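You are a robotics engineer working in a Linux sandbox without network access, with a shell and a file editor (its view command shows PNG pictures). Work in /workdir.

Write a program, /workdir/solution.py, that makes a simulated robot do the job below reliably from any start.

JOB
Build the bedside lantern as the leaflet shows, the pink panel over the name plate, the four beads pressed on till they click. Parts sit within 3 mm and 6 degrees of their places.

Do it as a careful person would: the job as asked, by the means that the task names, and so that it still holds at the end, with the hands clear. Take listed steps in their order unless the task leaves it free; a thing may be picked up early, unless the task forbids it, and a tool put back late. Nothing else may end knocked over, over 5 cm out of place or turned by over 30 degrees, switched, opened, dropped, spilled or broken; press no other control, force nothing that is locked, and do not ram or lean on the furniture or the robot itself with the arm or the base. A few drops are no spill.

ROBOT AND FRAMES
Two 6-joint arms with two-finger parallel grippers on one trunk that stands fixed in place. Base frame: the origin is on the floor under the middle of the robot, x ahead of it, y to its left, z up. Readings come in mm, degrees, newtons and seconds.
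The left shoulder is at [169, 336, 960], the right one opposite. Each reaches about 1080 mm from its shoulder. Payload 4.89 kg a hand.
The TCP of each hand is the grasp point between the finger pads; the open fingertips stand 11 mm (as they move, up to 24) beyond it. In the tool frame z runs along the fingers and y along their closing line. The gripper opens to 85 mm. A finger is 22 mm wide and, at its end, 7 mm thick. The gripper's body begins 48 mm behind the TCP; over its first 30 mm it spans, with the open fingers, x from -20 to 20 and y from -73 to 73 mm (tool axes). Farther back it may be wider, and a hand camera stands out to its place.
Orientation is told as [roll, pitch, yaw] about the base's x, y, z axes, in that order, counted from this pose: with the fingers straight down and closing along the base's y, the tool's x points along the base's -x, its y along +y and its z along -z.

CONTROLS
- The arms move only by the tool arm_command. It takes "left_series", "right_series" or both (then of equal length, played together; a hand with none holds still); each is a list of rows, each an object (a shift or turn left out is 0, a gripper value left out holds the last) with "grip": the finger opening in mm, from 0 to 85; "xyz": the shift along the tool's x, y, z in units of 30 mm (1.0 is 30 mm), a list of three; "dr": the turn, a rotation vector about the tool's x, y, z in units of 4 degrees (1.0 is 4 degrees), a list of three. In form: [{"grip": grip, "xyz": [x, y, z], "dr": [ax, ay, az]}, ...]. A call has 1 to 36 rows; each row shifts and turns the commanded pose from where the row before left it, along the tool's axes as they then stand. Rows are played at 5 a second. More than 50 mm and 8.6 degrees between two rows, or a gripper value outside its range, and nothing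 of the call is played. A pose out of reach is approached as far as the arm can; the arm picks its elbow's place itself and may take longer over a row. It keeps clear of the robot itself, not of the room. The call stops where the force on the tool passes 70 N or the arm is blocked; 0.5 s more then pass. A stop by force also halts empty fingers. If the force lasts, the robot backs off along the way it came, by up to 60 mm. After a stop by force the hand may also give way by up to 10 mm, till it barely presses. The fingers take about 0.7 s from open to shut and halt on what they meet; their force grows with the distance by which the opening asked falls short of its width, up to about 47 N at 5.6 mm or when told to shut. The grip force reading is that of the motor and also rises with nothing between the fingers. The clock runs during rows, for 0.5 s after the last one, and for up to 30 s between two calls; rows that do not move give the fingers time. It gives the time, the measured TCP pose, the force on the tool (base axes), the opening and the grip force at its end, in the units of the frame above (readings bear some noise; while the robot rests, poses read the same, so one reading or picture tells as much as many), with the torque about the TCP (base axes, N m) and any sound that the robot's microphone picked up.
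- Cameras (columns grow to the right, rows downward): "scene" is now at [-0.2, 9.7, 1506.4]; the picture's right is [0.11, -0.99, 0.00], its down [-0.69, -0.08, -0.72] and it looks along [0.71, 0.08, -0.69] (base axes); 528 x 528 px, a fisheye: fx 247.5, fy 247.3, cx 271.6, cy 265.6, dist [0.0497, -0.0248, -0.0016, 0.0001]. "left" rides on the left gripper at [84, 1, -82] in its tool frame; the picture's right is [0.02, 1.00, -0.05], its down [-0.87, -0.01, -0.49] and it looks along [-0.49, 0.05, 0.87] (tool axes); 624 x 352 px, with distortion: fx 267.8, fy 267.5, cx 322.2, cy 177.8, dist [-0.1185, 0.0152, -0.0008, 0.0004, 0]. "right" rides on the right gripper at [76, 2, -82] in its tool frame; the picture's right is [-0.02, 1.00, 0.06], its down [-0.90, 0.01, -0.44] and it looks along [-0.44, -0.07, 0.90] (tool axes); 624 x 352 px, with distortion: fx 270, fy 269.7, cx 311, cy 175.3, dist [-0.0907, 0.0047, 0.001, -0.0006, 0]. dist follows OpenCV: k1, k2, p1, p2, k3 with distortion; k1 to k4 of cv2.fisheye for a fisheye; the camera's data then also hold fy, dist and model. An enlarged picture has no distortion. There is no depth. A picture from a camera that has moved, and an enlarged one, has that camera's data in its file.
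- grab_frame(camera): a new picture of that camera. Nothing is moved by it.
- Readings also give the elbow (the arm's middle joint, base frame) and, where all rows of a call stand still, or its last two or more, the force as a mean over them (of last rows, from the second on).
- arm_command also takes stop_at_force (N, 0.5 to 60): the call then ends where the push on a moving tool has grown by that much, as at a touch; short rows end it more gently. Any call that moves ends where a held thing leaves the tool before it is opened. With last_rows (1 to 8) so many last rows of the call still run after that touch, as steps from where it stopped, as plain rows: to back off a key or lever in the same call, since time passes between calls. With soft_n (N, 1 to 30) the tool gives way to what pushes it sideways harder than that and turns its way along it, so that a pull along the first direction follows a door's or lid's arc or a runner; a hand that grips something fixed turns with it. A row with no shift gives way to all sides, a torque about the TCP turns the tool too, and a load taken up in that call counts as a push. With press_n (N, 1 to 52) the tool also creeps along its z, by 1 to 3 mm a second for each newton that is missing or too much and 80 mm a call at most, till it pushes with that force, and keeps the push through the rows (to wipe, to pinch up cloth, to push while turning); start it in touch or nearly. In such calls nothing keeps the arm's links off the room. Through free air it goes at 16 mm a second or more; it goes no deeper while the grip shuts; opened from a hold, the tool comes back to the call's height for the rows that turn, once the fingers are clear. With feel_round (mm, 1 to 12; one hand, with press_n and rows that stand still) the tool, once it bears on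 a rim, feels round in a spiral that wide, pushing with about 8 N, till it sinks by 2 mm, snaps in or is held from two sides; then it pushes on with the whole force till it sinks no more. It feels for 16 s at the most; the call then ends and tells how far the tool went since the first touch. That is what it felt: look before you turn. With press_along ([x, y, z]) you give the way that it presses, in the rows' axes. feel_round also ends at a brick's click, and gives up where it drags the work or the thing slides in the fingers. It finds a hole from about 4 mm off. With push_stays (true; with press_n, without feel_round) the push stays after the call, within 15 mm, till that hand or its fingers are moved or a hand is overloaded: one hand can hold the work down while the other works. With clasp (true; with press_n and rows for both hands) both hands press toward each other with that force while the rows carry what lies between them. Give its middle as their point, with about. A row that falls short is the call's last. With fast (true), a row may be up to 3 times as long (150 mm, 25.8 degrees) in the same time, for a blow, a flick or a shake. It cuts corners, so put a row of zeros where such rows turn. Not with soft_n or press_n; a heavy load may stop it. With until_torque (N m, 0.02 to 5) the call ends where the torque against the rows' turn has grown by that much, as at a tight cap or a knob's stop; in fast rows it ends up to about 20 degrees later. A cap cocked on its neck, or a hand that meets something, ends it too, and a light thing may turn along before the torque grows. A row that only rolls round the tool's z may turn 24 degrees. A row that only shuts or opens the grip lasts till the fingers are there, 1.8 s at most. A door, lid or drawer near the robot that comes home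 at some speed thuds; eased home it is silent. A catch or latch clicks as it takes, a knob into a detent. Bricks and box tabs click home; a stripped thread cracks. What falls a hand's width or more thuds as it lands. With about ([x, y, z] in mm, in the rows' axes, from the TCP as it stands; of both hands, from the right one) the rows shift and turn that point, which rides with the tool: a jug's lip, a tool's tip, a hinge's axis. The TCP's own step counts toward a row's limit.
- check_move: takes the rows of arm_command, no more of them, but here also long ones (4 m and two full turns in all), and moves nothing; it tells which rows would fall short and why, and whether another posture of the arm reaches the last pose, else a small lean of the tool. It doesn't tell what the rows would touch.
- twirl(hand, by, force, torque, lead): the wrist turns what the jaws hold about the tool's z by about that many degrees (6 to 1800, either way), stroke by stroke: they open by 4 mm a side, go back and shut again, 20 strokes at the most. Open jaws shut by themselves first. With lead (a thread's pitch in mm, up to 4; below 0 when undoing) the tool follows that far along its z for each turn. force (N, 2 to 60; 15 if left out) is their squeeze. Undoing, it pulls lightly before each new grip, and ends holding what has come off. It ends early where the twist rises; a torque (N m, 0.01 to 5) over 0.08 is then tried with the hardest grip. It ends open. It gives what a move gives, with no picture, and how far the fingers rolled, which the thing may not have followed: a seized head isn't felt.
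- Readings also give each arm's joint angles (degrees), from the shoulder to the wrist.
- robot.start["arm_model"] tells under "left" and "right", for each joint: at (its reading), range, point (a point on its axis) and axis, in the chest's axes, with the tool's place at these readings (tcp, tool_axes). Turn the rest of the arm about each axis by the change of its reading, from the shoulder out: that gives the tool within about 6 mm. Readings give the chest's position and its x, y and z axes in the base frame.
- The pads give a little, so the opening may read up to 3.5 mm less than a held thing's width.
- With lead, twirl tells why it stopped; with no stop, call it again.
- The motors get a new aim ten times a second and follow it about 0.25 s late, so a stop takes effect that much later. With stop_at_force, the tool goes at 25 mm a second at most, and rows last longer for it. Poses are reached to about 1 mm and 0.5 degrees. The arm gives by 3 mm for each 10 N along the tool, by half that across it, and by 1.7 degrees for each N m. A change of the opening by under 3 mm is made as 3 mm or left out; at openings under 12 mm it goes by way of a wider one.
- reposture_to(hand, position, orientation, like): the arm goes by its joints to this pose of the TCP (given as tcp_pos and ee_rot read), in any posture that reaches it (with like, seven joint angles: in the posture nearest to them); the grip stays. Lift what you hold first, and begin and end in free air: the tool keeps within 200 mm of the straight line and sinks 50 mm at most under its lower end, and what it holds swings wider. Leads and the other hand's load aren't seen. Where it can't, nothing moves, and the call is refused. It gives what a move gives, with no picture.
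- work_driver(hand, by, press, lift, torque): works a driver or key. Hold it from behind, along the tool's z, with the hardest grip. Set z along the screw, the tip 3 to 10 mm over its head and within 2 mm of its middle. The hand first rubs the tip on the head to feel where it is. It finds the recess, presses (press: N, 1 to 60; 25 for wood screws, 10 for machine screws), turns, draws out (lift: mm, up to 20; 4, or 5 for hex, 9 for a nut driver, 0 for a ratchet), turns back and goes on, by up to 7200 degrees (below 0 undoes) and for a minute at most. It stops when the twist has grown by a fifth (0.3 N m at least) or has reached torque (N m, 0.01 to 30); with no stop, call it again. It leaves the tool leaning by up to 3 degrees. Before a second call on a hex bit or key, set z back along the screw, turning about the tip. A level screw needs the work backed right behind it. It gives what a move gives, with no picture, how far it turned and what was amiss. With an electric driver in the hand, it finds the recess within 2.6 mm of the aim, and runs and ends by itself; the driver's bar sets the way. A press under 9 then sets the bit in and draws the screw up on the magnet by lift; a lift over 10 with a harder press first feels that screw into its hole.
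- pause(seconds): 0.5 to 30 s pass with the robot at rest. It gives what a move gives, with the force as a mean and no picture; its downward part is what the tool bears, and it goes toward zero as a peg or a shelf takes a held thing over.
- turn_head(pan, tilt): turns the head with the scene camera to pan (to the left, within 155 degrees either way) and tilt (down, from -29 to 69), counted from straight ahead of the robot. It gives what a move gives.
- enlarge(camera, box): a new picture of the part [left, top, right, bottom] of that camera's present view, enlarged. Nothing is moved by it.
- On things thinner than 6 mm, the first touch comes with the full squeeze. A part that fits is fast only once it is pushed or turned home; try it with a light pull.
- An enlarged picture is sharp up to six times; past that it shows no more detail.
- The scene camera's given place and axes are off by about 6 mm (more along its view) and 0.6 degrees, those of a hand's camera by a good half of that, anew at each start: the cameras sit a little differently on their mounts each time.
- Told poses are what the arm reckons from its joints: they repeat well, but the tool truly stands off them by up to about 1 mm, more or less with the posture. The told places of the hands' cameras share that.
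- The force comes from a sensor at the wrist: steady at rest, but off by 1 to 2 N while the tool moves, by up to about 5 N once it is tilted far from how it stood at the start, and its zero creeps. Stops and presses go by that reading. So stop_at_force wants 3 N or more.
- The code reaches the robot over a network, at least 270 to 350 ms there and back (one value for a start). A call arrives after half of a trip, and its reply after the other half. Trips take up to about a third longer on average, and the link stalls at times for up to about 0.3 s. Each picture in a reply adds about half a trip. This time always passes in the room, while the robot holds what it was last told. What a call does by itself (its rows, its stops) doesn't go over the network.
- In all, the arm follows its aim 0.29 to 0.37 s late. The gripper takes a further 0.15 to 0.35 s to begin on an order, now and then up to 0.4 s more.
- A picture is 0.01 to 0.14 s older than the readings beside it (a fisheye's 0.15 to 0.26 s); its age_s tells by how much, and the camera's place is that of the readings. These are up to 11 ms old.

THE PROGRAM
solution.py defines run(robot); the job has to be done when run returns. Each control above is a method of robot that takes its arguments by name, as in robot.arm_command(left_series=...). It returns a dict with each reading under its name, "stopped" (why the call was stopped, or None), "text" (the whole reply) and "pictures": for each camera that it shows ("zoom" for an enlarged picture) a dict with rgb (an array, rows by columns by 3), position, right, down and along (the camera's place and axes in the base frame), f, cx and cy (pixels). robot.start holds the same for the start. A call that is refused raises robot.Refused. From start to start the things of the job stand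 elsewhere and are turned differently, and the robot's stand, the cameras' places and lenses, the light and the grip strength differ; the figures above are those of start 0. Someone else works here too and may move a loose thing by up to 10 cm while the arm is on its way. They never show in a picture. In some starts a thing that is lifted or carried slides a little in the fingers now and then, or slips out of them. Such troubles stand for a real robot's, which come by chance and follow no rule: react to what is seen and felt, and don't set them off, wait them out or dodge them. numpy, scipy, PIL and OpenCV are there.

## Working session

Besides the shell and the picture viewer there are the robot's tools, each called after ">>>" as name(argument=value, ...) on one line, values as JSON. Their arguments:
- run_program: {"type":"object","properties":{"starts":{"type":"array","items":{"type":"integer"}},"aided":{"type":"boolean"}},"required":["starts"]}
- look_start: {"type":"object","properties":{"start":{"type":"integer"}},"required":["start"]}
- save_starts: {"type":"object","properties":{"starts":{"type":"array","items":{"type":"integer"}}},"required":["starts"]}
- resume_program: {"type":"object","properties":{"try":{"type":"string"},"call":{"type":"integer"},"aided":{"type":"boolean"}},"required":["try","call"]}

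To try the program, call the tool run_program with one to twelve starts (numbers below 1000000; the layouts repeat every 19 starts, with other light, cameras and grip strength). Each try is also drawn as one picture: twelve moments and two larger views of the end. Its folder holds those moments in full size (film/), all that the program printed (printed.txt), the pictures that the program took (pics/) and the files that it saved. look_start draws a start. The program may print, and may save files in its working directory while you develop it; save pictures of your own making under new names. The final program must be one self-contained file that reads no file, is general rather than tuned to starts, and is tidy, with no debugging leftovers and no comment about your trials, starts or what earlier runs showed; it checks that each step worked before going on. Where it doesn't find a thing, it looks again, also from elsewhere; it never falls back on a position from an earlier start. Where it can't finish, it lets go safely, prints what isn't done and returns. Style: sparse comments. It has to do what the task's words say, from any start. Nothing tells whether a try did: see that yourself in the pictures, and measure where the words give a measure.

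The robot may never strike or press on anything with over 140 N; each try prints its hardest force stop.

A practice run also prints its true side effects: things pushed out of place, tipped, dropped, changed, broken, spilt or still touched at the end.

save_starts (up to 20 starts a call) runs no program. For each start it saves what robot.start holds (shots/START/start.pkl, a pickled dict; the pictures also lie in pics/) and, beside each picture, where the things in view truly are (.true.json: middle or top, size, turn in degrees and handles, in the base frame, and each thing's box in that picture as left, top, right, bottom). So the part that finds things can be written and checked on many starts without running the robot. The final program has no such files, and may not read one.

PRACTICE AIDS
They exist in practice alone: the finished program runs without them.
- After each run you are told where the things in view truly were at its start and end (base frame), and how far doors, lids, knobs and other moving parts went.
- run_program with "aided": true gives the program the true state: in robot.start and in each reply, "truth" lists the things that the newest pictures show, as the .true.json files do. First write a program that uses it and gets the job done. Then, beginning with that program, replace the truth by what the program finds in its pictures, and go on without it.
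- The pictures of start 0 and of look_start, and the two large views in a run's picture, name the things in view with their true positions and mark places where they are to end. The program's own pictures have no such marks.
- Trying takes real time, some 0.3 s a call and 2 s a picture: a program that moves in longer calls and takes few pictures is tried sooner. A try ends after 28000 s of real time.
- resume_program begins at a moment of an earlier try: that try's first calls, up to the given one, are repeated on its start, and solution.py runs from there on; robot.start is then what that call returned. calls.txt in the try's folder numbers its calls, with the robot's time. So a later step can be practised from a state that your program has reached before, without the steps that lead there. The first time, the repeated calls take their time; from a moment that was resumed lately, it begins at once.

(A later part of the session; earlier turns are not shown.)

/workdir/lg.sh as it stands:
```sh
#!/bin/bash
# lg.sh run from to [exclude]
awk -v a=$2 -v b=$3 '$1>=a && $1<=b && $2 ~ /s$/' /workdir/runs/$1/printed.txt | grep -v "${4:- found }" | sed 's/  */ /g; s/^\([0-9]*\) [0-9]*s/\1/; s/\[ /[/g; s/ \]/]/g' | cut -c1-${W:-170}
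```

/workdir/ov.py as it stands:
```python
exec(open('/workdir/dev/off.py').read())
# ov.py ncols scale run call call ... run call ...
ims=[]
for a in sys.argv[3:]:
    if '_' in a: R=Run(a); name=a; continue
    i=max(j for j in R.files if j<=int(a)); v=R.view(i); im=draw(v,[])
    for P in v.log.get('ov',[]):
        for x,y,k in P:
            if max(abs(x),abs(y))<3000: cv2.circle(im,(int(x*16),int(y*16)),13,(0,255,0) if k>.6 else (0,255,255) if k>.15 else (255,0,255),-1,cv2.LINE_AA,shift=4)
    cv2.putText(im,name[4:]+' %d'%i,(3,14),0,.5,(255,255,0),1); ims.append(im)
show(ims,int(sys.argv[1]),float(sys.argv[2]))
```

```bash
cd /workdir && ./lg.sh 010_start3 148 187 'lantern\|says' | cut -c1-140; echo; ./lg.sh 010_start7 0 43 'found' | cut -c1-200; echo;  ./lg.sh 010_start8 30 58 'found' | cut -c1-150; ./lg.sh 010_start8 290 333 'lantern' | cut -c1-130
```

```text
148 inserted short 0.2 [-0.5 1.1 0.9]
152 placed [-0. 0. 0.] tilt 0.1 | err [1.56 -0.06 0.76] tilt 0
155 found blue [776.3 -40.81 746.54] visible 0.38 support 0.72 quality 0.70
157 found green [741.97 -128.56 746.59] visible 0.66 support 0.95 quality 0.97
157 fetch green right cost 21 [741.97 -128.56 746.59] yaw 102 lean 2/0
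161 seen [742.11 -127.08 747.99] [-2.11 0.04 -0.] 0.90 | err [-0.05 0.5 1.78] tilt 3
167 held [-0.84 -0.34 0.09] [-0.09 0.5 -0.08] 0.95/0.95 | err [-0.22 0.46 2.01] tilt 0
169 aimed [0.12 0.1 126.1] | err [0.69 -0.92 0.05] tilt 0
172 inserted short 1.7 [-0.8 1.4 1.]
176 placed [0. -0.14 0.] tilt 0.3 | err [0.26 1.1 0.65] tilt 0
176 fetch blue right cost 20 [776.3 -40.81 746.54] yaw 23 lean 0/0
180 seen [776.49 -41.41 746.55] [-0.43 0. -0.] 0.05 | err [61.32 -23. 0.37] tilt 3
180 SETBACK blue it isn't where it was seen
182 found blue [780.47 -29.01 746.54] visible 0.34 support 0.73 quality 0.70
182 fetch blue right cost 21 [780.47 -29.01 746.54] yaw 36 lean 0/0
186 seen [780.47 -29.01 746.54] [-0.14 -0. -0.] 0.00 | err [65.39 -10.89 0.37] tilt 3
186 SETBACK blue it isn't where it was seen

6 base [660. 222. 740.] 1.04 [1.13 6.46 -1.25 -0.] 0.3449750712083787 0.018976377371029977
7 base [666. 216. 740.] 0.96 [-1.68 4.3 -1.37 -0.03] 0.2740567423607949 0.0
8 base [672. 234. 740.] 0.88 [-4.66 3.77 6.02 0.05] 0.25995451716913115 0.0
9 base [600. -78. 740.] 1.12 [-3.17 0.14 -1.95 -0.03] 0.9733168464786601 0.7613281147046522
11 leaflet (4.564273, (('blue', 180), ('green', 270), ('yellow', 90), ('pink', 0))) 3.7358298
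21 adjust right [-2.2 4.45 -0.] [-0.16 0.06 -0.07] [599.63 -84.03 736.18] 1.0814 [0.97 0.94 0.92 0.97]
23 rise -1.355805957709208
32 adjust right [-2.3 3.5 2.48] [-0.18 0.1 -0.49] [599.81 -83.94 734.82] 1.0778 [0.97 0.93 0.91 0.97 0.95 0.92 0.91 0.89]
32 plate [(-0.09603806, 90), (-0.05027302, 180), (-0.019030988, 270), (0.8749141, 0)]
33 adjust scene [1.54 0.6 13.62] [-0.1 0.29 0.24] [599.81 -83.94 734.82] 1.0778 [0.97]
35 leaflet (3.5420675, (('blue', 180), ('green', 270), ('yellow', 90), ('pink', 0))) 3.4743557
35 SETBACK the leaflet can't be read
37 base [660. 216. 734.82] 1.04 [0.06 2.23 -1.54 -0.01] 0.3469085874016752 0.019664946274879653
38 base [666. 204. 734.82] 0.96 [4.22 3.94 -1.97 -0.01] 0.27964614833862045 0.0
39 base [654. 216. 734.82] 1.12 [1.22 -3.46 -1.58 -0.08] 0.34731058321662783 0.01877679236424275
40 base [600. -84. 734.82] 1.12 [-0.47 -0. -2.3 -0.04] 0.976217691843031 0.7899165773256258
42 leaflet (3.5428205, (('blue', 180), ('green', 270), ('yellow', 90), ('pink', 0))) 3.463887
42 SETBACK the leaflet can't be read

31 adjust scene [0.89 2.49 9.66] [0.1 -0.22 -0.68] [744.21 -17.45 733.29] 0.9384 [0.99]
33 leaflet (4.658059, (('blue', 180), ('green', 270), ('yellow', 90), ('pink', 0))) 3.72201
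43 adjust left [-3.21 4.61 0.] [-0.05 0.39 -0.12] [744.44 -17.17 731.8] 0.9383 [0.91 0.96 0.99 0.99]
45 rise 1.4015159713911771
54 adjust left [-3.29 5.31 -1.34] [-0.04 0.44 -0.27] [744.45 -17.16 733.2] 0.9386 [0.91 0.96 0.99 0.99 0.02 0.01 0.02 0.02]
54 SETBACK the base isn't where it was seen
58 base [696. 42. 731.8] 0.96 [-1.36 -0.4 0.9 -0.02] 0.985108702299195 0.8644918589978605
292 placed [0.05 -0.22 0.] tilt 0.0 | err [-0.34 0.09 0.58] tilt 0
292 fetch bead left cost 22 [534.74 319.48 737.08] yaw 0 lean 0/0
295 SETBACK bead it isn't where it was seen
295 fetch bead left cost 59 [662.58 248.51 737.08] yaw -15 lean 0/0
299 seen [662.89 247.9 735.] [0. 0. 0.] 0.96 | err [1.89 -0.1 -1.35] tilt 0
305 held [0.03 0.57 0.9] [0.01 -0.11 0.01] 0.92/0.92 | err [1.1 -0.09 -0.93] tilt 0
307 aimed [-0.2 0.24 14.68] | err [0.85 0.76 0.16] tilt 0
309 inserted short 0.4 [0.3 0. 2.]
314 says ['heard: snap']
314 pressed 25 1 short 0.2 [0. -0.2 2.3]
316 placed [0.67 0.1 0.] tilt 0.0 | err [0.01 0.51 0.32] tilt 0
316 fetch bead left cost 67 [622.65 157.45 737.08] yaw 75 lean 0/0
318 SETBACK bead it isn't where it was seen
318 fetch bead left cost 30 [640.34 212.54 737.08] yaw -15 lean 0/0
320 SETBACK bead it isn't where it was seen
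323 fetch bead left cost 22 [533.75 321.16 737.08] yaw 0 lean 0/0
325 SETBACK bead it isn't where it was seen
325 fetch bead left cost 30 [641.29 212.37 737.08] yaw -15 lean 0/0
327 SETBACK bead it isn't where it was seen
330 fetch bead left cost 22 [533.63 321.49 737.08] yaw 0 lean 0/0
332 SETBACK bead it isn't where it was seen
333 END ['bead', 'bead', 'bead'] [True]
```

```bash
cd /workdir && python3 ov.py 3 0.75 010_start3 154 178 180 010_start7 34 35 010_start8 295 318 320 325
```

```text
(no output)
```

View /workdir/m.jpg

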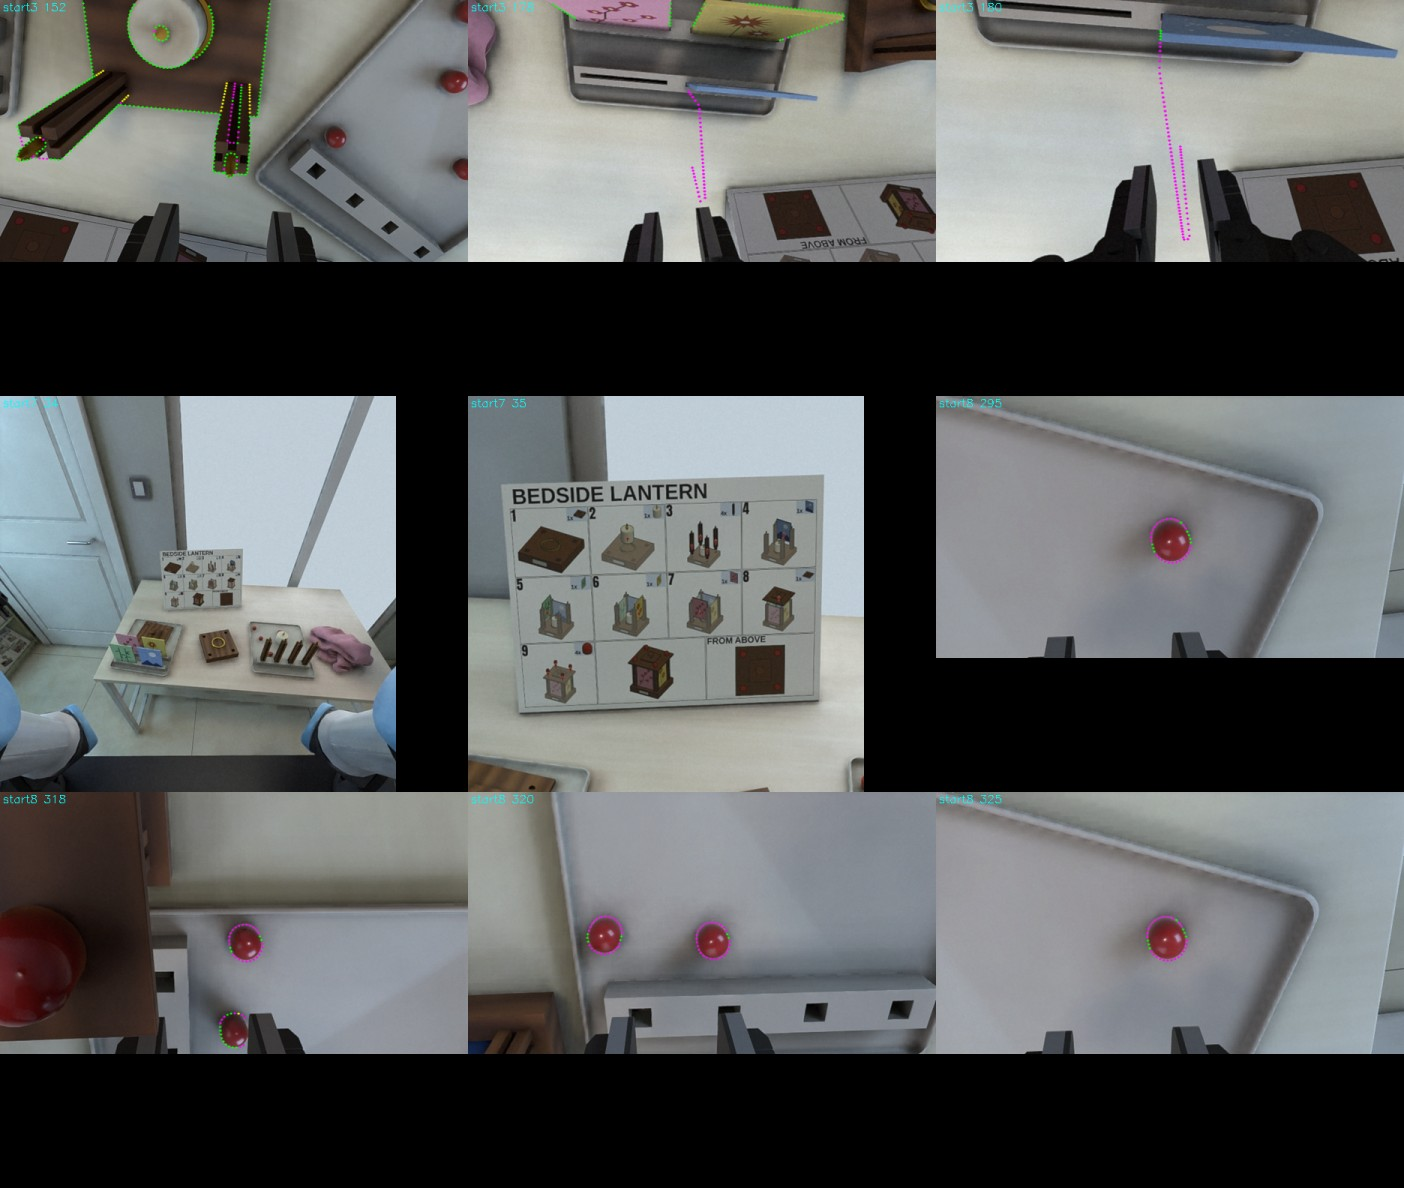

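```bash
cd /workdir && wc -l src/*.py dev/z_dev.py && cat src/a_geom.py src/b_vision.py
```

```text
  244 src/a_geom.py
  224 src/b_vision.py
  193 src/c_find.py
  189 src/d_world.py
  170 src/e_robot.py
  580 src/f_build.py
   54 dev/z_dev.py
 1654 total
"""Builds the bedside lantern as its leaflet shows.

Poses are 4x4 matrices in the robot's base frame (mm, degrees). A part's origin is the middle of
its foot. A hand's frame has its origin at the TCP, z toward the wrist and the camera on the -x side.
"""
import collections
import functools
import itertools

import cv2
import numpy as np
from numpy.linalg import inv, norm
from scipy.linalg import block_diag
from scipy.ndimage import gaussian_filter1d
from scipy.spatial import ConvexHull, KDTree
from scipy.spatial.transform import Rotation

TOOL_AXES = np.array([-1, 1, -1])

# The kit's measures at its nominal size; the actual size is measured on the base.
BASE_HALF, BASE_TOP, RING, PITCH = 66.0, 28.0, 5.9, 48.0
TENON, POST_TOP, PIN_TIP = 18.0, 133.0, 150.8
PANEL_HALF, PANEL_TOP = 42.7, 112.8
ROOF_HALF, ROOF_PLATE, PLINTH_TOP, ROOF_TOP = 69.0, 6.0, 14.0, 32.0
CANDLE_BODY, CANDLE_TOP, BEAD_TOP = 45.0, 65.8, 18.4
TRAY_FLOOR, RIM, RACK = 4.0, 11.0, 25.0
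CORNERS = ((1, 1), (-1, 1), (-1, -1), (1, -1))
PANELS = ("blue", "green", "yellow", "pink")
PARTS = ("candle", "post", *PANELS, "roof", "bead")
FRONT, RIGHT, BACK, LEFT = 0, 90, 180, 270

# height, width between the jaws, height of the fingertips in the grip, length of the way into
# its place, turn that leaves it the same, tilt it may stand at, step of the search for it
Kind = collections.namedtuple("Kind", "height width tips entry symmetry wobble grid")
KINDS = {
    "base": Kind(BASE_TOP, 0, 0, 0, 90, 0, 6),
    "candle": Kind(CANDLE_TOP, 44, 12, RING, 7.5, 0, 2),
    "post": Kind(PIN_TIP, 18, 92, TENON, 90, 1, 2.5),
    "roof": Kind(ROOF_TOP, 24, PLINTH_TOP + 1.5, PIN_TIP - POST_TOP, 90, 0.3, 6),
    "bead": Kind(BEAD_TOP, 17.5, 3, PIN_TIP - POST_TOP - ROOF_PLATE, 7.5, 0, 2.5),
    **dict.fromkeys(PANELS, Kind(PANEL_TOP, 3, 72, POST_TOP - TENON, 180, 2.5, 4)),
}

# How far a fitted part may sit off its place: x, y, z, roll, pitch, yaw.
PLAY = {"candle": (0.7, 0.7, 0, 0, 0, 0), "post": (0, 0, 0, 1, 1, 1), "roof": (1.5, 1.5, 0, 0, 0, 1.5),
        "bead": (1.5, 1.5, 0, 0, 0, 0), **dict.fromkeys(PANELS, (0, 0.7, 0, 0.7, 0, 0))}

# The leaflet's page: its dark figures (middle, half size, squareness), the cells of the panel
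# steps, and where a cell shows the part's icon and the panel on each side.
SHEET_LEAN = 28.0
FIGURES = (((-154, 221), (46, 29), 1.4), ((-26, 55), (29, 38), 2.5), ((126, 54), (35, 35), 8))
PANEL_CELLS = ((150, 234), (-152, 143), (-51, 143), (50, 144))
ICON, PANEL_SPOTS = (41, 34), {BACK: (3, 9), LEFT: (-11, 5), RIGHT: (14, 1), FRONT: (-8, -3)}

# A usual table's height, only to aim the first looks; the true height is felt.
TABLE_GUESS = 740.0
TABLE_TINT = (1.025, 1.02, 0.955)

# Least hue, greatest hue and least saturation, with the wood's hue set to 20 degrees.
COLOURS = {
    "wood": (4, 32, 0.24), "brass": (31, 62, 0.52), "red": (-14, 9, 0.42),
    "pink": (-65, -4, 0.15), "yellow": (38, 70, 0.3), "green": (78, 175, 0.1),
    "blue": (190, 245, 0.19),
}

# How far in from the contour a glossy thing's colour may begin, and how far a contour may seem swollen.
SHEEN = {"red": 3.0, "brass": 1.0}
SWELL = 0.2
UNDECIDED = 0.35


# Geometry

def pose(x=0.0, y=0.0, z=0.0, roll=0.0, pitch=0.0, yaw=0.0):
    angles = np.radians([roll, pitch, yaw])
    (cr, cp, cy), (sr, sp, sy) = np.cos(angles), np.sin(angles)
    return np.array([[cy * cp, cy * sp * sr - sy * cr, cy * sp * cr + sy * sr, x],
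                     [sy * cp, sy * sp * sr + cy * cr, sy * sp * cr - cy * sr, y],
                     [-sp, cp * sr, cp * cr, z],
                     [0, 0, 0, 1.0]])


def scaling(factor):
    return np.diag([factor, factor, factor, 1.0])


def apply(T, points):
    return np.asarray(points, float) @ T[:3, :3].T + T[:3, 3]


def apply_all(poses, points):
    return points @ poses[:, :3, :3].transpose(0, 2, 1) + poses[:, None, :3, 3]


def raised(T, height):
    return pose(z=height) @ T


def wrap(angle, period=360.0):
    return (angle + period / 2) % period - period / 2


def heading(vector):
    return float(np.degrees(np.arctan2(vector[1], vector[0])))


def yaw_of(T):
    return heading((T[0, 0] + T[1, 1], T[1, 0] - T[0, 1]))


def tilt_of(T):
    return float(np.degrees(np.arccos(np.clip(T[2, 2], -1, 1))))


def turn_vector(T):
    return Rotation.from_matrix(T[:3, :3]).as_rotvec(degrees=True)


def turning(vector):
    T = np.eye(4)
    T[:3, :3] = Rotation.from_rotvec(vector, degrees=True).as_matrix()
    return T


def gap(A, B):
    return float(norm(A[:3, 3] - B[:3, 3]))


def box(xs, ys, zs):
    return np.array(list(itertools.product(xs, ys, zs)), float)


def slab(half, low, high):
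    return box((-half, half), (-half, half), (low, high))


def lathe(*profile):
    a = np.linspace(0, 2 * np.pi, 28, endpoint=False)
    return np.vstack([np.c_[r * np.cos(a), r * np.sin(a), np.full_like(a, z)] for r, z in profile])


class Solid:
    """A convex piece of a model or, given a normal, the flat mouth of a hole in that colour."""

    def __init__(self, points, colour=None, weight=1.0, normal=None, dark=False):
        self.points = np.asarray(points, float)
        self.colour, self.weight, self.dark = colour, weight, dark
        self.normal = None if normal is None else np.asarray(normal, float)
        self.centre = self.points.mean(0)
        self.radius = norm(self.points - self.centre, axis=1).max()
        if normal is None:
            self.planes = np.unique(ConvexHull(self.points).equations.round(6), axis=0)

    def hides(self, eye, points, margin):
        rays = points - eye
        nearest = np.clip(rays @ (self.centre - eye) / (rays * rays).sum(1), 0, 1)
        hidden = norm(eye + rays * nearest[:, None] - self.centre, axis=1) < self.radius + margin
        if hidden.any():
            start = self.planes[:, :3] @ eye + self.planes[:, 3] - margin
            rate = rays[hidden] @ self.planes[:, :3].T + 1e-9
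            cross = -start / rate
            enter = np.where(rate < 0, cross, 0).max(1)
            hidden[hidden] = enter < np.where(rate > 0, cross, 1).min(1)
        return hidden

    def distances(self, points):
        return (points @ self.planes[:, :3].T + self.planes[:, 3]).max(1)

    def cloud(self):
        """Points spread over the surface."""
        step = 5.0 if self.radius < 150 else 15.0
        axes = [np.linspace(low, high, int((high - low) / step) + 2)
                for low, high in zip(self.points.min(0), self.points.max(0))]
        grid = box(*axes)
        depth = -self.distances(grid)
        return np.vstack([self.points, grid[(depth > -0.01) & (depth < step * 0.7)]])


@functools.lru_cache(None)
def model_of(kind, size):
    def solid(points, *args, **kwargs):
        return Solid(points * size, *args, **kwargs)

    up = (0, 0, 1)
    holes = [np.array([x * PITCH, y * PITCH, 0]) for x, y in CORNERS]
    if kind == "base":
        return [solid(slab(BASE_HALF, 0, BASE_TOP), "wood"),
                solid(lathe((26.6, BASE_TOP), (26.6, BASE_TOP + RING)), "brass", 0.5),
                *(solid(slab(6.2, BASE_TOP, BASE_TOP) + c, "wood", 2, up, True) for c in holes)]
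    if kind == "candle":
        return [solid(lathe((1.5, CANDLE_BODY), (4.2, 51.5), (0.7, CANDLE_TOP)), "flame", 2),
                solid(lathe((21, 0), (22, 1), (22, CANDLE_BODY - 1), (21, CANDLE_BODY)), "wax", 0.7)]
    if kind == "post":
        groove = box((8.8,), (-2.6, 2.6), (TENON, POST_TOP))
        faces = [pose(yaw=a) for a in (0, 90, 180, 270)]
        return [solid(lathe((3, POST_TOP), (3, PIN_TIP - 5), (1, PIN_TIP)), "brass", 3),
                solid(slab(8.9, TENON, POST_TOP), "wood"),
                solid(np.vstack([slab(4, 0, 0), slab(5.9, 3, TENON)]), "wood"),
                *(solid(apply(F, groove), "wood", 0.5, F[:3, 0], True) for F in faces)]
    if kind == "roof":
        return [solid(slab(ROOF_HALF, 0, ROOF_PLATE), "wood"),
                solid(slab(30, ROOF_PLATE, PLINTH_TOP)),
                solid(lathe((12, PLINTH_TOP), (12, 28), (4, ROOF_TOP))),
                *(solid(lathe((3.8, ROOF_PLATE)) + c, "wood", 0.5, up) for c in holes)]
    if kind == "bead":
        return [solid(lathe((8, 0), (9, 1), (9, 12), (8, 15), (5.5, 17.3), (1, BEAD_TOP)), "red")]
    if kind in PANELS:
        return [solid(box((-PANEL_HALF, PANEL_HALF), (-1.5, 1.5), (0, PANEL_TOP)), kind)]
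    if kind == "rack":
        return [solid(box((-50, 50), (-14, 14), (-5, RACK - 5)))]
    if kind == "leaflet":
        return [Solid(np.vstack([box((-210, 210), (0, 195), (0,)), box((-210, 210), (95, 135), (268,))]))]
    racks = ((67, 103),) if kind == "post tray" else ((45, 68), (92, 115))
    return [*(solid(box((-115, 115), (131 * side, 135 * side), (0, RIM))) for side in (1, -1)),
            *(solid(box((111 * side, 115 * side), (-135, 135), (0, RIM))) for side in (1, -1)),
            *(solid(box((-106, 106), rack, (0, RACK))) for rack in racks)]


def corners(model, T):
    return apply(T, np.vstack([solid.points for solid in model]))


def lowest(model, T):
    return corners(model, T)[:, 2].min()


def tip_length(opening):
    """How far the fingertips stand beyond the TCP."""
    return np.sqrt(57.15 ** 2 - (opening / 2 - 5.5) ** 2) - 33.7


@functools.lru_cache(None)
def hand_model(opening):
    """The fingers with their links, the gripper's body, the camera and the wrist."""
    y, z = opening / 2, -tip_length(opening)
    finger = [box((-11, 11), (y, y + 7.4), (z, z + 37.5)),
              box((-8, 8), (y + 7, y + 14), (z + 7, z + 45)),
              np.vstack([box((-19.5, 19.5), (y + 1.5, y + 14), (z + 39,)),
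                         box((-19.5, 19.5), (y + 31,), (z + 50,)),
                         box((-19.5, 19.5), (7, 54 + y * 0.45), (82,))])]
    rest = [box((-20, 20), (-40, 40), (48, 78)), box((-100, -40), (-16, 16), (68, 120)),
            box((20, 58), (-20, 20), (65, 110)), lathe((42, 78), (42, 190)), lathe((62, 190), (62, 300))]
    return [Solid(p * (1, side, 1)) for p in finger for side in (1, -1)] + [Solid(p) for p in rest]


# Vision

def camera_pose(picture):
    T = np.eye(4)
    left, _, right = np.linalg.svd(np.c_[picture["right"], picture["down"], picture["along"]])
    T[:3, :3], T[:3, 3] = left @ right, picture["position"]
    return T


def ramp(values, middle, width):
    return np.clip((values - middle) / width + 0.5, 0, 1)


def sample(image, pixels):
    """The image's values at an array of pixel positions; zero outside."""
    flat = np.clip(pixels.reshape(-1, 2), -9, 9999).astype(np.float32)
    padded = np.pad(flat, ((0, 1024 - len(flat) % 1024), (0, 0))).reshape(-1, 1024, 2)
    values = cv2.remap(image, padded, None, cv2.INTER_LINEAR)
    return values.reshape(-1, *image.shape[2:])[:len(flat)].reshape(pixels.shape[:-1] + image.shape[2:])


class View:
    """An undistorted picture with its camera's pose and the bodies that stand in front of it."""

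    def __init__(self, picture, camera, blockers=()):
        self.picture, self.camera, self.blockers = picture, camera, list(blockers)
        self.told = camera_pose(picture)
        self.focal, self.middle = picture["f"], np.array([picture["cx"], picture["cy"]])
        self.extent = np.array(picture["rgb"].shape[1::-1])
        self.refresh()

    def refresh(self):
        self.pose = self.told @ self.camera.correction
        self.eye, self.inverse = self.pose[:3, 3], inv(self.pose)
        self.rgb = (self.picture["rgb"] / self.camera.gains).astype(np.float32)
        self.hsv = cv2.cvtColor(cv2.GaussianBlur(self.rgb, (0, 0), 0.8) / 255, cv2.COLOR_RGB2HSV)
        self.masks = {}

    def project(self, points):
        local = apply(self.inverse, points)
        return self.middle + self.focal * local[..., :2] / np.maximum(local[..., 2:], 5.0)

    def on_level(self, pixels, height):
        rays = np.c_[(pixels - self.middle) / self.focal, np.ones(len(pixels))] @ self.pose[:3, :3].T
        return self.eye + rays * ((height - self.eye[2]) / np.minimum(rays[:, 2:], -1e-3))

    def shows(self, pixels):
        return ((pixels > 4) & (pixels < self.extent - 5)).all(-1)

    def pixel_size(self, points):
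        return np.maximum(apply(self.inverse, points)[..., 2], 5.0) / self.focal

    def mask(self, colour):
        """How well each pixel fits a colour, from 0 to 1."""
        if colour not in self.masks:
            hue, saturation, value = np.moveaxis(self.hsv, 2, 0)
            if colour == "wax":
                mask = ramp(-saturation, -0.33, 0.1) * ramp(value, 0.18, 0.1)
            elif colour == "pad":
                mask = ramp(-value, -0.5, 0.2) * (1 - self.mask("wood"))
            elif colour == "flame":
                mask = ramp(-abs(wrap(hue - self.camera.hue_shift - 40)), -17, 6) * ramp(saturation, 0.5, 0.15)
            else:
                low, high, least = COLOURS[colour]
                off = abs(wrap(hue - self.camera.hue_shift - (low + high) / 2))
                mask = ramp(-off, (low - high) / 2, 6) * ramp(saturation, least, least / 3)
                mask *= ramp(saturation * value, 0.022, 0.02)
            self.masks[colour] = mask.astype(np.float32)
        return self.masks[colour]

    def colour_at(self, colour, points):
        return sample(self.mask(colour), self.project(points))


class Outline:
    """Points on the visible contours of a model, in the model's frame."""

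    def __init__(self, view, model, T, blockers=(), spacing=5.0):
        self.view, self.model = view, model
        eye = apply(inv(T), view.eye)
        points, tangents, owners = [np.zeros((0, 3))], [np.zeros((0, 3))], [np.zeros(0, int)]
        for index, solid in enumerate(model):
            if solid.colour is None or not self.faces(solid, eye):
                continue
            pixels = view.project(apply(T, solid.points)).astype(np.float32)
            ring = cv2.convexHull(pixels, returnPoints=False)[:, 0]
            ring = ring if solid.normal is None else ring[::-1]
            after = np.roll(ring, -1)
            lengths = norm(pixels[after] - pixels[ring], axis=1) + 1e-6
            ends = np.cumsum(lengths)
            count = int(np.clip(ends[-1] / spacing, 12, 900 / spacing))
            along = (np.arange(count) + 0.5) / count * ends[-1]
            side = np.searchsorted(ends, along)
            steps = solid.points[after[side]] - solid.points[ring[side]]
            found = solid.points[after[side]] - steps * ((ends[side] - along) / lengths[side])[:, None]
            free = np.ones(count, bool)
            for other in model:
                if other is not solid and other.normal is None:
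                    blends = solid.normal is None and other.colour == solid.colour
                    free &= ~other.hides(eye, found + blends * (found - eye), -0.25)
            points.append(found[free])
            tangents.append(steps[free] / (norm(steps[free], axis=1, keepdims=True) + 1e-9))
            owners.append(np.full(free.sum(), index))
        points, tangents, owners = np.vstack(points), np.vstack(tangents), np.concatenate(owners)
        weights = np.array([solid.weight for solid in model])[owners]
        world = apply(T, points)
        seen = view.shows(view.project(world))
        for other_model, other_pose in [*view.blockers, *blockers]:
            back = inv(other_pose)
            for solid in other_model:
                if solid.normal is None and seen.any():
                    seen[seen] = ~solid.hides(apply(back, view.eye), apply(back, world[seen]), 0.8)
        self.visible = weights[seen].sum() / max(weights.sum(), 1e-6)
        self.points, self.tangents = points[seen], tangents[seen]
        self.owners, self.weights = owners[seen], weights[seen]
        outward = np.cross(self.tangents, self.points - eye)
        self.outward = outward / (norm(outward, axis=1, keepdims=True) + 1e-9)

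    @staticmethod
    def faces(solid, eye):
        if solid.normal is None:
            return True
        sight = eye - solid.centre
        return sight[2] > 0 if solid.normal[2] else sight @ solid.normal > 0.8 * norm(sight[:2]) + 15

    def scores(self, poses, depth):
        """For each pose: how well the model's colours fill the contour and end at it."""
        total, weight, factor = np.zeros(len(poses)), 1e-6, 1.0
        for index, solid in enumerate(self.model):
            points, outward = self.points[self.owners == index], self.outward[self.owners == index]
            if solid.normal is not None or not len(points):
                continue
            if solid.colour == "wax":
                inner = np.vstack([points + share * (solid.centre - points) for share in (0.2, 0.4, 0.6)])
                factor = ramp(self.view.colour_at("wax", apply_all(poses, inner)).mean(1), 0.75, 0.3)
                continue
            inside, outside = (self.view.colour_at(solid.colour, apply_all(poses, points + way * outward)).sum(1)
                               for way in (-depth, depth))
            total += solid.weight * (inside - outside)
            weight += solid.weight * len(points)
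        return factor * total / weight

    def snap(self, T, reach):
        """Finds the picture's edge across the contour at each point, within reach (mm)."""
        view, world = self.view, apply(T, self.points)
        pixels = view.project(world)
        along = view.project(apply(T, self.points + 0.1 * self.tangents)) - pixels
        along /= norm(along, axis=1, keepdims=True) + 1e-9
        self.across = np.c_[along[:, 1], -along[:, 0]]
        self.grain = view.pixel_size(world)
        self.span = np.clip(reach / self.grain, 2.5, 70)
        sheen = {colour: max(4, int(depth / self.grain.mean())) for colour, depth in SHEEN.items()}
        steps = np.arange(-int(self.span.max()) - max(sheen.values()) - 2, int(self.span.max()) + 7)
        line = pixels[:, None] + self.across[:, None] * steps[:, None]
        profile = np.mean([sample(view.rgb, line + k * along[:, None]) for k in (-2, -1, 0, 1, 2)], 0)
        slope = gaussian_filter1d(profile, 1.0, axis=1, order=1)
        strength = norm(slope, axis=2) * view.shows(line)
        fitness = np.zeros_like(strength)
        for index, solid in enumerate(self.model):
            own = self.owners == index
            if own.any():
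                colour = sample(view.mask(solid.colour), line[own])
                inside = np.max([np.roll(colour, k, 1) for k in range(2, sheen.get(solid.colour, 4) + 1, 2)], 0)
                if solid.dark:
                    fitness[own] = inside * (slope[own].sum(2) < 0)
                elif solid.normal is not None or solid.colour in ("wax", "pad"):
                    fitness[own] = inside
                else:
                    fitness[own] = inside * (1 - 0.8 * np.roll(colour, -3, 1))
        peak = (strength >= np.roll(strength, 1, 1)) & (strength > np.roll(strength, -1, 1))
        quality = np.sqrt(np.clip(strength - 1.2, 0, 25)) * fitness * peak
        near = np.clip(1 - 0.5 * (steps / self.span[:, None]) ** 2, 0, 1) * (abs(steps) <= self.span[:, None])
        rows, best = np.arange(len(pixels)), (quality * near)[:, 1:-1].argmax(1) + 1
        before, top, after = (strength[rows, best + k] for k in (-1, 0, 1))
        shift = np.clip(0.5 * (before - after) / np.minimum(before - 2 * top + after, -1e-6), -1, 1)
        self.edges = pixels + self.across * (steps[best] + shift)[:, None]
        self.trust = np.clip(quality[rows, best] / 1.8, 0, 1) * (near[rows, best] > 0)

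    def misses(self, T):
        return ((self.view.project(apply(T, self.points)) - self.edges) * self.across).sum(1)

    def support(self, T, owner=None):
        """The share of the visible contour, or of one solid's, that lies on a fitting edge."""
        own = self.weights * (1 if owner is None else self.owners == owner)
        if np.count_nonzero(own) < 4:
            return 0.0
        close = abs(self.misses(T)) < np.maximum(1.2, 0.5 / self.grain)
        return float((close * self.trust) @ own / own.sum())


def fit(items, spread, reach=5.0):
    """Fits numbers, each within about its spread of zero, so that the models meet their edges.

    An item is (view, model, function from the numbers to the model's pose, blockers).
    Gives the numbers and the items' outlines.
    """
    spread = np.asarray(spread, float)
    x, free = np.zeros(len(spread)), np.flatnonzero(spread)
    for distance in (reach, 0.7 * reach, 0.4 * reach, min(0.25 * reach, 1.5), 0.6):
        outlines = [Outline(view, model, place(x), blockers) for view, model, place, blockers in items]
        used = [(o, item[2]) for o, item in zip(outlines, items) if len(o.points)]
        if not used:
            break
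        for outline, place in used:
            outline.snap(place(x), distance)

        def misses(numbers):
            return np.concatenate([o.misses(place(numbers)) for o, place in used])

        trust = np.concatenate([o.trust * o.weights * min(1, 40 / o.weights.sum()) for o, _ in used])
        span = np.concatenate([o.span for o, _ in used])
        noise = np.concatenate([np.maximum(1.0, 0.25 / o.grain) for o, _ in used])
        start = misses(x)
        slopes = np.array([misses(x + 0.01 * spread * (np.arange(len(x)) == i)) - start for i in free]).T * 100
        slopes = np.c_[slopes, block_diag(*(SWELL / o.grain[:, None] for o, _ in used))]
        step, sofar = np.zeros(slopes.shape[1]), np.pad(x[free] / spread[free], (0, len(used)))
        for tolerance in (1, 0.5, 0.3, 0.2, 0.15, 0.15):
            weight = trust / noise ** 2 / (1 + ((start + slopes @ step) / (0.3 + tolerance * span)) ** 2)
            step = -np.linalg.solve(slopes.T @ (slopes * weight[:, None]) + np.eye(len(step)),
                                    slopes.T @ (start * weight) + sofar)
        x[free] += step[:len(free)] * spread[free]
    return x, outlines
```

```bash
cd /workdir && cat src/c_find.py
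```

```text
# Finding things

class Thing:
    """A part or a fixture. Its slot is its place on the base, once it has been put there."""

    def __init__(self, kind, size, T, slot=None):
        self.kind, self.size, self.pose, self.slot = kind, size, T, slot
        self.model = model_of(kind, size)
        self.sure = True
        self.doubtful = self.fallen = self.seated = self.fast = False

    @property
    def body(self):
        return self.model, self.pose

    @property
    def points(self):
        return corners(*self.body)

    @property
    def cloud(self):
        return apply(self.pose, np.vstack([solid.cloud for solid in self.model if solid.normal is None]))

    @property
    def middle(self):
        return apply(self.pose, (0, 0, KINDS[self.kind].height * self.size / 2))

    def around(self, margin):
        return (self.points[:, None] + slab(margin, 0, 0)).reshape(-1, 3)

    def blockers(self, others):
        """What may hide it: the other things, and a rack round its foot."""
        bodies = [other.body for other in others if other is not self]
        if self.slot is None and not self.fallen and self.kind in ("post", *PANELS):
            bodies.append((model_of("rack", self.size), self.pose))
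        return bodies

    def refit(self, views, others, reach=5.0, depth=0.0, tumble=3.0):
        """Fits the pose of a loose thing; gives how much of it is in view and how well that agrees."""
        wobble = tumble if self.fallen else KINDS[self.kind].wobble
        turns = (wobble, wobble if self.fallen or self.kind not in PANELS else 0.2,
                 0 if self.kind in ("bead", "candle") else 6)
        start, blockers = self.pose, self.blockers(others)
        middle = pose(z=KINDS[self.kind].height * self.size / 2)

        def place(x):
            return pose(*x[:3]) @ start @ middle @ pose(0, 0, 0, *x[3:]) @ inv(middle)

        x, outlines = fit([(view, self.model, place, blockers) for view in views],
                          (reach, reach, depth, *turns), reach)
        self.pose = place(x)
        return judge(outlines, self.pose)

    def contrast(self, view, others=()):
        outline = Outline(view, *self.body, self.blockers(others))
        depth = max(0.6 * KINDS[self.kind].grid, 2.2 * view.pixel_size(self.middle))
        return outline.scores(self.pose[None], depth)[0] * min(1, 0.6 + outline.visible)


def judge(outlines, T):
    shares = np.array([outline.visible for outline in outlines])
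    return shares.max(), shares @ [outline.support(T) for outline in outlines] / max(shares.sum(), 1e-6)


def guesses(view, kind, size, rests, level, most):
    """The likeliest (score, thing) pairs for a kind of part that rests on a level in one of some poses."""
    model, found = model_of(kind, size), []
    step = KINDS[kind].grid
    pixels = np.argwhere(view.mask(model[0].colour) > 0.5)[:, ::-1]
    for height, group in itertools.groupby(rests, lambda rest: round(apply(rest, model[0].centre)[2])):
        spots = view.on_level(pixels, level + height)[:, :2]
        spots = spots[(spots[:, 0] > 250) & (spots[:, 0] < 1150) & (abs(spots[:, 1]) < 900)]
        cells = np.unique(np.round(spots / step) @ (1, 1j)) * step
        tiles = np.round(cells / (0.25 * (view.eye[2] - level)))
        for tile, rest in itertools.product(np.unique(tiles), group):
            own = cells[tiles == tile]
            poses = np.repeat(raised(rest, level)[None], len(own), 0)
            poses[:, :2, 3] += np.c_[own.real, own.imag] - apply(rest, model[0].centre)[:2]
            typical = Thing(kind, size, poses.mean(0))
            outline = Outline(view, *typical.body, typical.blockers(()), spacing=10)
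            if outline.visible > 0.25:
                scores = outline.scores(poses, 0.8 * step)
                found += [(scores[i], poses[i]) for i in np.argsort(-scores)[:12 * most] if scores[i] > 0.25]
    peaks = []
    for score, T in sorted(found, key=lambda entry: -entry[0]):
        if len(peaks) < 3 * most and all(gap(T, thing.pose) > 10 for thing in peaks):
            peaks.append(Thing(kind, size, T))
    return sorted(((thing.contrast(view), thing) for thing in peaks), key=lambda entry: -entry[0])[:most]


def standing(kind):
    return [pose(yaw=yaw) for yaw in np.arange(0, KINDS[kind].symmetry, 22.5 if kind == "post" else 7.5)]


def unexplained(view, colour, bodies):
    """A colour's mask, left undecided where known bodies hide it or show that colour themselves."""
    mask = view.mask(colour) - UNDECIDED
    for model, T in [*view.blockers, *bodies]:
        for solid in model:
            area = np.zeros(mask.shape, np.uint8)
            hull = cv2.convexHull(np.clip(view.project(apply(T, solid.points)), -9999, 9999).astype(np.int32))
            area = cv2.dilate(cv2.fillConvexPoly(area, hull, 1), np.ones((5, 5))) > 0
            mask[area] = 0 if solid.colour == colour else np.maximum(mask[area], 0)
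    return mask


def tumbled(views, kind, size, bodies, level):
    """Likely poses of a part that lies anyhow: those in which its colours fill it in all the views."""
    model, random = model_of(kind, size), np.random.default_rng(0)
    solids = [solid for solid in model[:2] if solid.colour]
    masks = [[unexplained(view, solid.colour, bodies) for view in views] for solid in solids]
    marks = [0.1 * solid.centre + 0.9 * random.permutation(solid.cloud)[:40 // len(solids)] - model[0].centre
             for solid in solids]

    def filling(index, points):
        return np.mean([sample(mask, view.project(points)) for mask, view in zip(masks[index], views)], 0)

    seeds = np.vstack([view.on_level(random.permutation(np.argwhere(mask > 0.3))[:1500, ::-1], level + height)
                       for view, mask in zip(views, masks[0]) for height in range(2, 190, 4)])
    seeds = seeds[(seeds[:, 0] > 250) & (seeds[:, 0] < 1200) & (abs(seeds[:, 1]) < 900)]
    if not len(seeds):
        return []
    fill = filling(0, seeds)
    seeds = seeds[fill > fill.max() - 0.25]
    seeds = seeds[np.unique(np.round(seeds / (1.5 * model[0].radius)), axis=0, return_index=True)[1]]
    rests = [pose(), pose(yaw=45), pose(yaw=90), pose(roll=180)]
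    rests += [pose(pitch=tilt, yaw=yaw) @ pose(yaw=90 * (kind in PANELS))
              for tilt, step in ((90, 24), (40, 45)) for yaw in range(0, 360, step)]
    poses = np.repeat(rests, 10, 0)
    poses[:, :3, 3] = random.choice(seeds, len(poses))
    for heat in np.geomspace(0.3, 0.01, 30):
        jolts = random.normal(0, heat, (len(poses), 16, 6)) * (np.arange(16) > 0)[:, None]
        trials, jolts = np.repeat(poses, 16, 0), jolts.reshape(-1, 6)
        trials[:, :3, 3] += jolts[:, :3] * model[0].radius
        if kind not in ("bead", "candle"):
            trials[:, :3, :3] = Rotation.from_rotvec(jolts[:, 3:]).as_matrix() @ trials[:, :3, :3]
        points = [apply_all(trials, mark) for mark in marks]
        sunk = np.maximum(level - points[-1][..., 2].min(1), 0)
        scores = (np.mean([filling(i, p).mean(1) for i, p in enumerate(points)], 0) - sunk / 50).reshape(-1, 16)
        poses, scores = trials[np.arange(len(poses)) * 16 + scores.argmax(1)], scores.max(1)
    best = np.arange(len(rests)) * 10 + scores.reshape(-1, 10).argmax(1)
    return [poses[i] @ pose(*-model[0].centre) for i in best if scores[i] > max(0.1, scores.max() - 0.2)]


def sheet_pose(x, y, level, yaw):
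    """The leaflet's sheet: x to the right from the middle of its foot, y up the page."""
    return pose(x, y, level, yaw=yaw) @ pose(roll=90 - SHEET_LEAN)


def find_leaflet(view, level):
    """Gives how well the three dark figures match, and the leaflet's x, y and yaw."""
    inner = box((-0.7, 0, 0.7), (-0.7, 0, 0.7), (0,))
    angles = np.arange(12) * np.pi / 6
    rim = np.c_[np.cos(angles), np.sin(angles), 0 * angles]
    shade = np.log(view.rgb.mean(2) + 10)

    def match(trials):
        poses = np.array([sheet_pose(x, y, level, yaw) for x, y, yaw in trials])
        contrasts = []
        for middle, half, power in FIGURES:
            edge = rim / norm(rim, power, axis=1, keepdims=True) * (*half, 0)
            light, dark = (sample(shade, view.project(apply_all(poses, points + (*middle, 0))))
                           for points in (edge + 5 * rim, np.vstack([edge - 4 * rim, inner * (*half, 0) / 2])))
            contrasts.append((light.mean(1) - dark.mean(1)) * (dark.min(1) > 1))
        scores = np.mean(contrasts, 0) + np.min(contrasts, 0)
        return scores.max() / 2, trials[scores.argmax()]

    first = apply(sheet_pose(0, 0, level, 0), (*FIGURES[0][0], 0))
    spots = view.on_level(np.argwhere(view.mask("wood") > 0.5)[:, ::-1], first[2])[:, :2]
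    spots = np.unique(np.round(np.vstack([spots, (0, 0)]) / 10), axis=0) * 10
    score, best = match(np.array([(*(spot - apply(pose(yaw=yaw), first)[:2]), yaw)
                                  for yaw in range(-135, -44, 3) for spot in spots]))
    for step in (4, 2, 1):
        score, best = match(best + box(*[np.arange(-2, 3)] * 3) * (step, step, step / 3))
    return score, best


def read_leaflet(view, sheet):
    """The (colour, side) of each of the four panel steps, or None if they can't be made out."""
    def share(colour, cell, spot, half):
        points = box(np.linspace(-half, half, 7), np.linspace(-8, 8, 7), (0,)) + (*np.add(cell, spot), 0)
        return view.colour_at(colour, apply(sheet, points)).mean()

    marks = [{(colour, side): share(colour, cell, spot, 5) + 2 * share(colour, cell, ICON, 7)
              for colour in PANELS for side, spot in PANEL_SPOTS.items()} for cell in PANEL_CELLS]
    readings = [tuple(zip(colours, sides)) for colours in itertools.permutations(PANELS)
                for sides in itertools.permutations(PANEL_SPOTS)]
    ranked = sorted((sum(mark[step] for mark, step in zip(marks, reading)), reading)
                    for reading in readings if ("pink", FRONT) in reading)
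    trace("leaflet", ranked[-1], ranked[-2][0])
    return ranked[-1][1] if ranked[-1][0] - ranked[-2][0] > 0.3 else None
```

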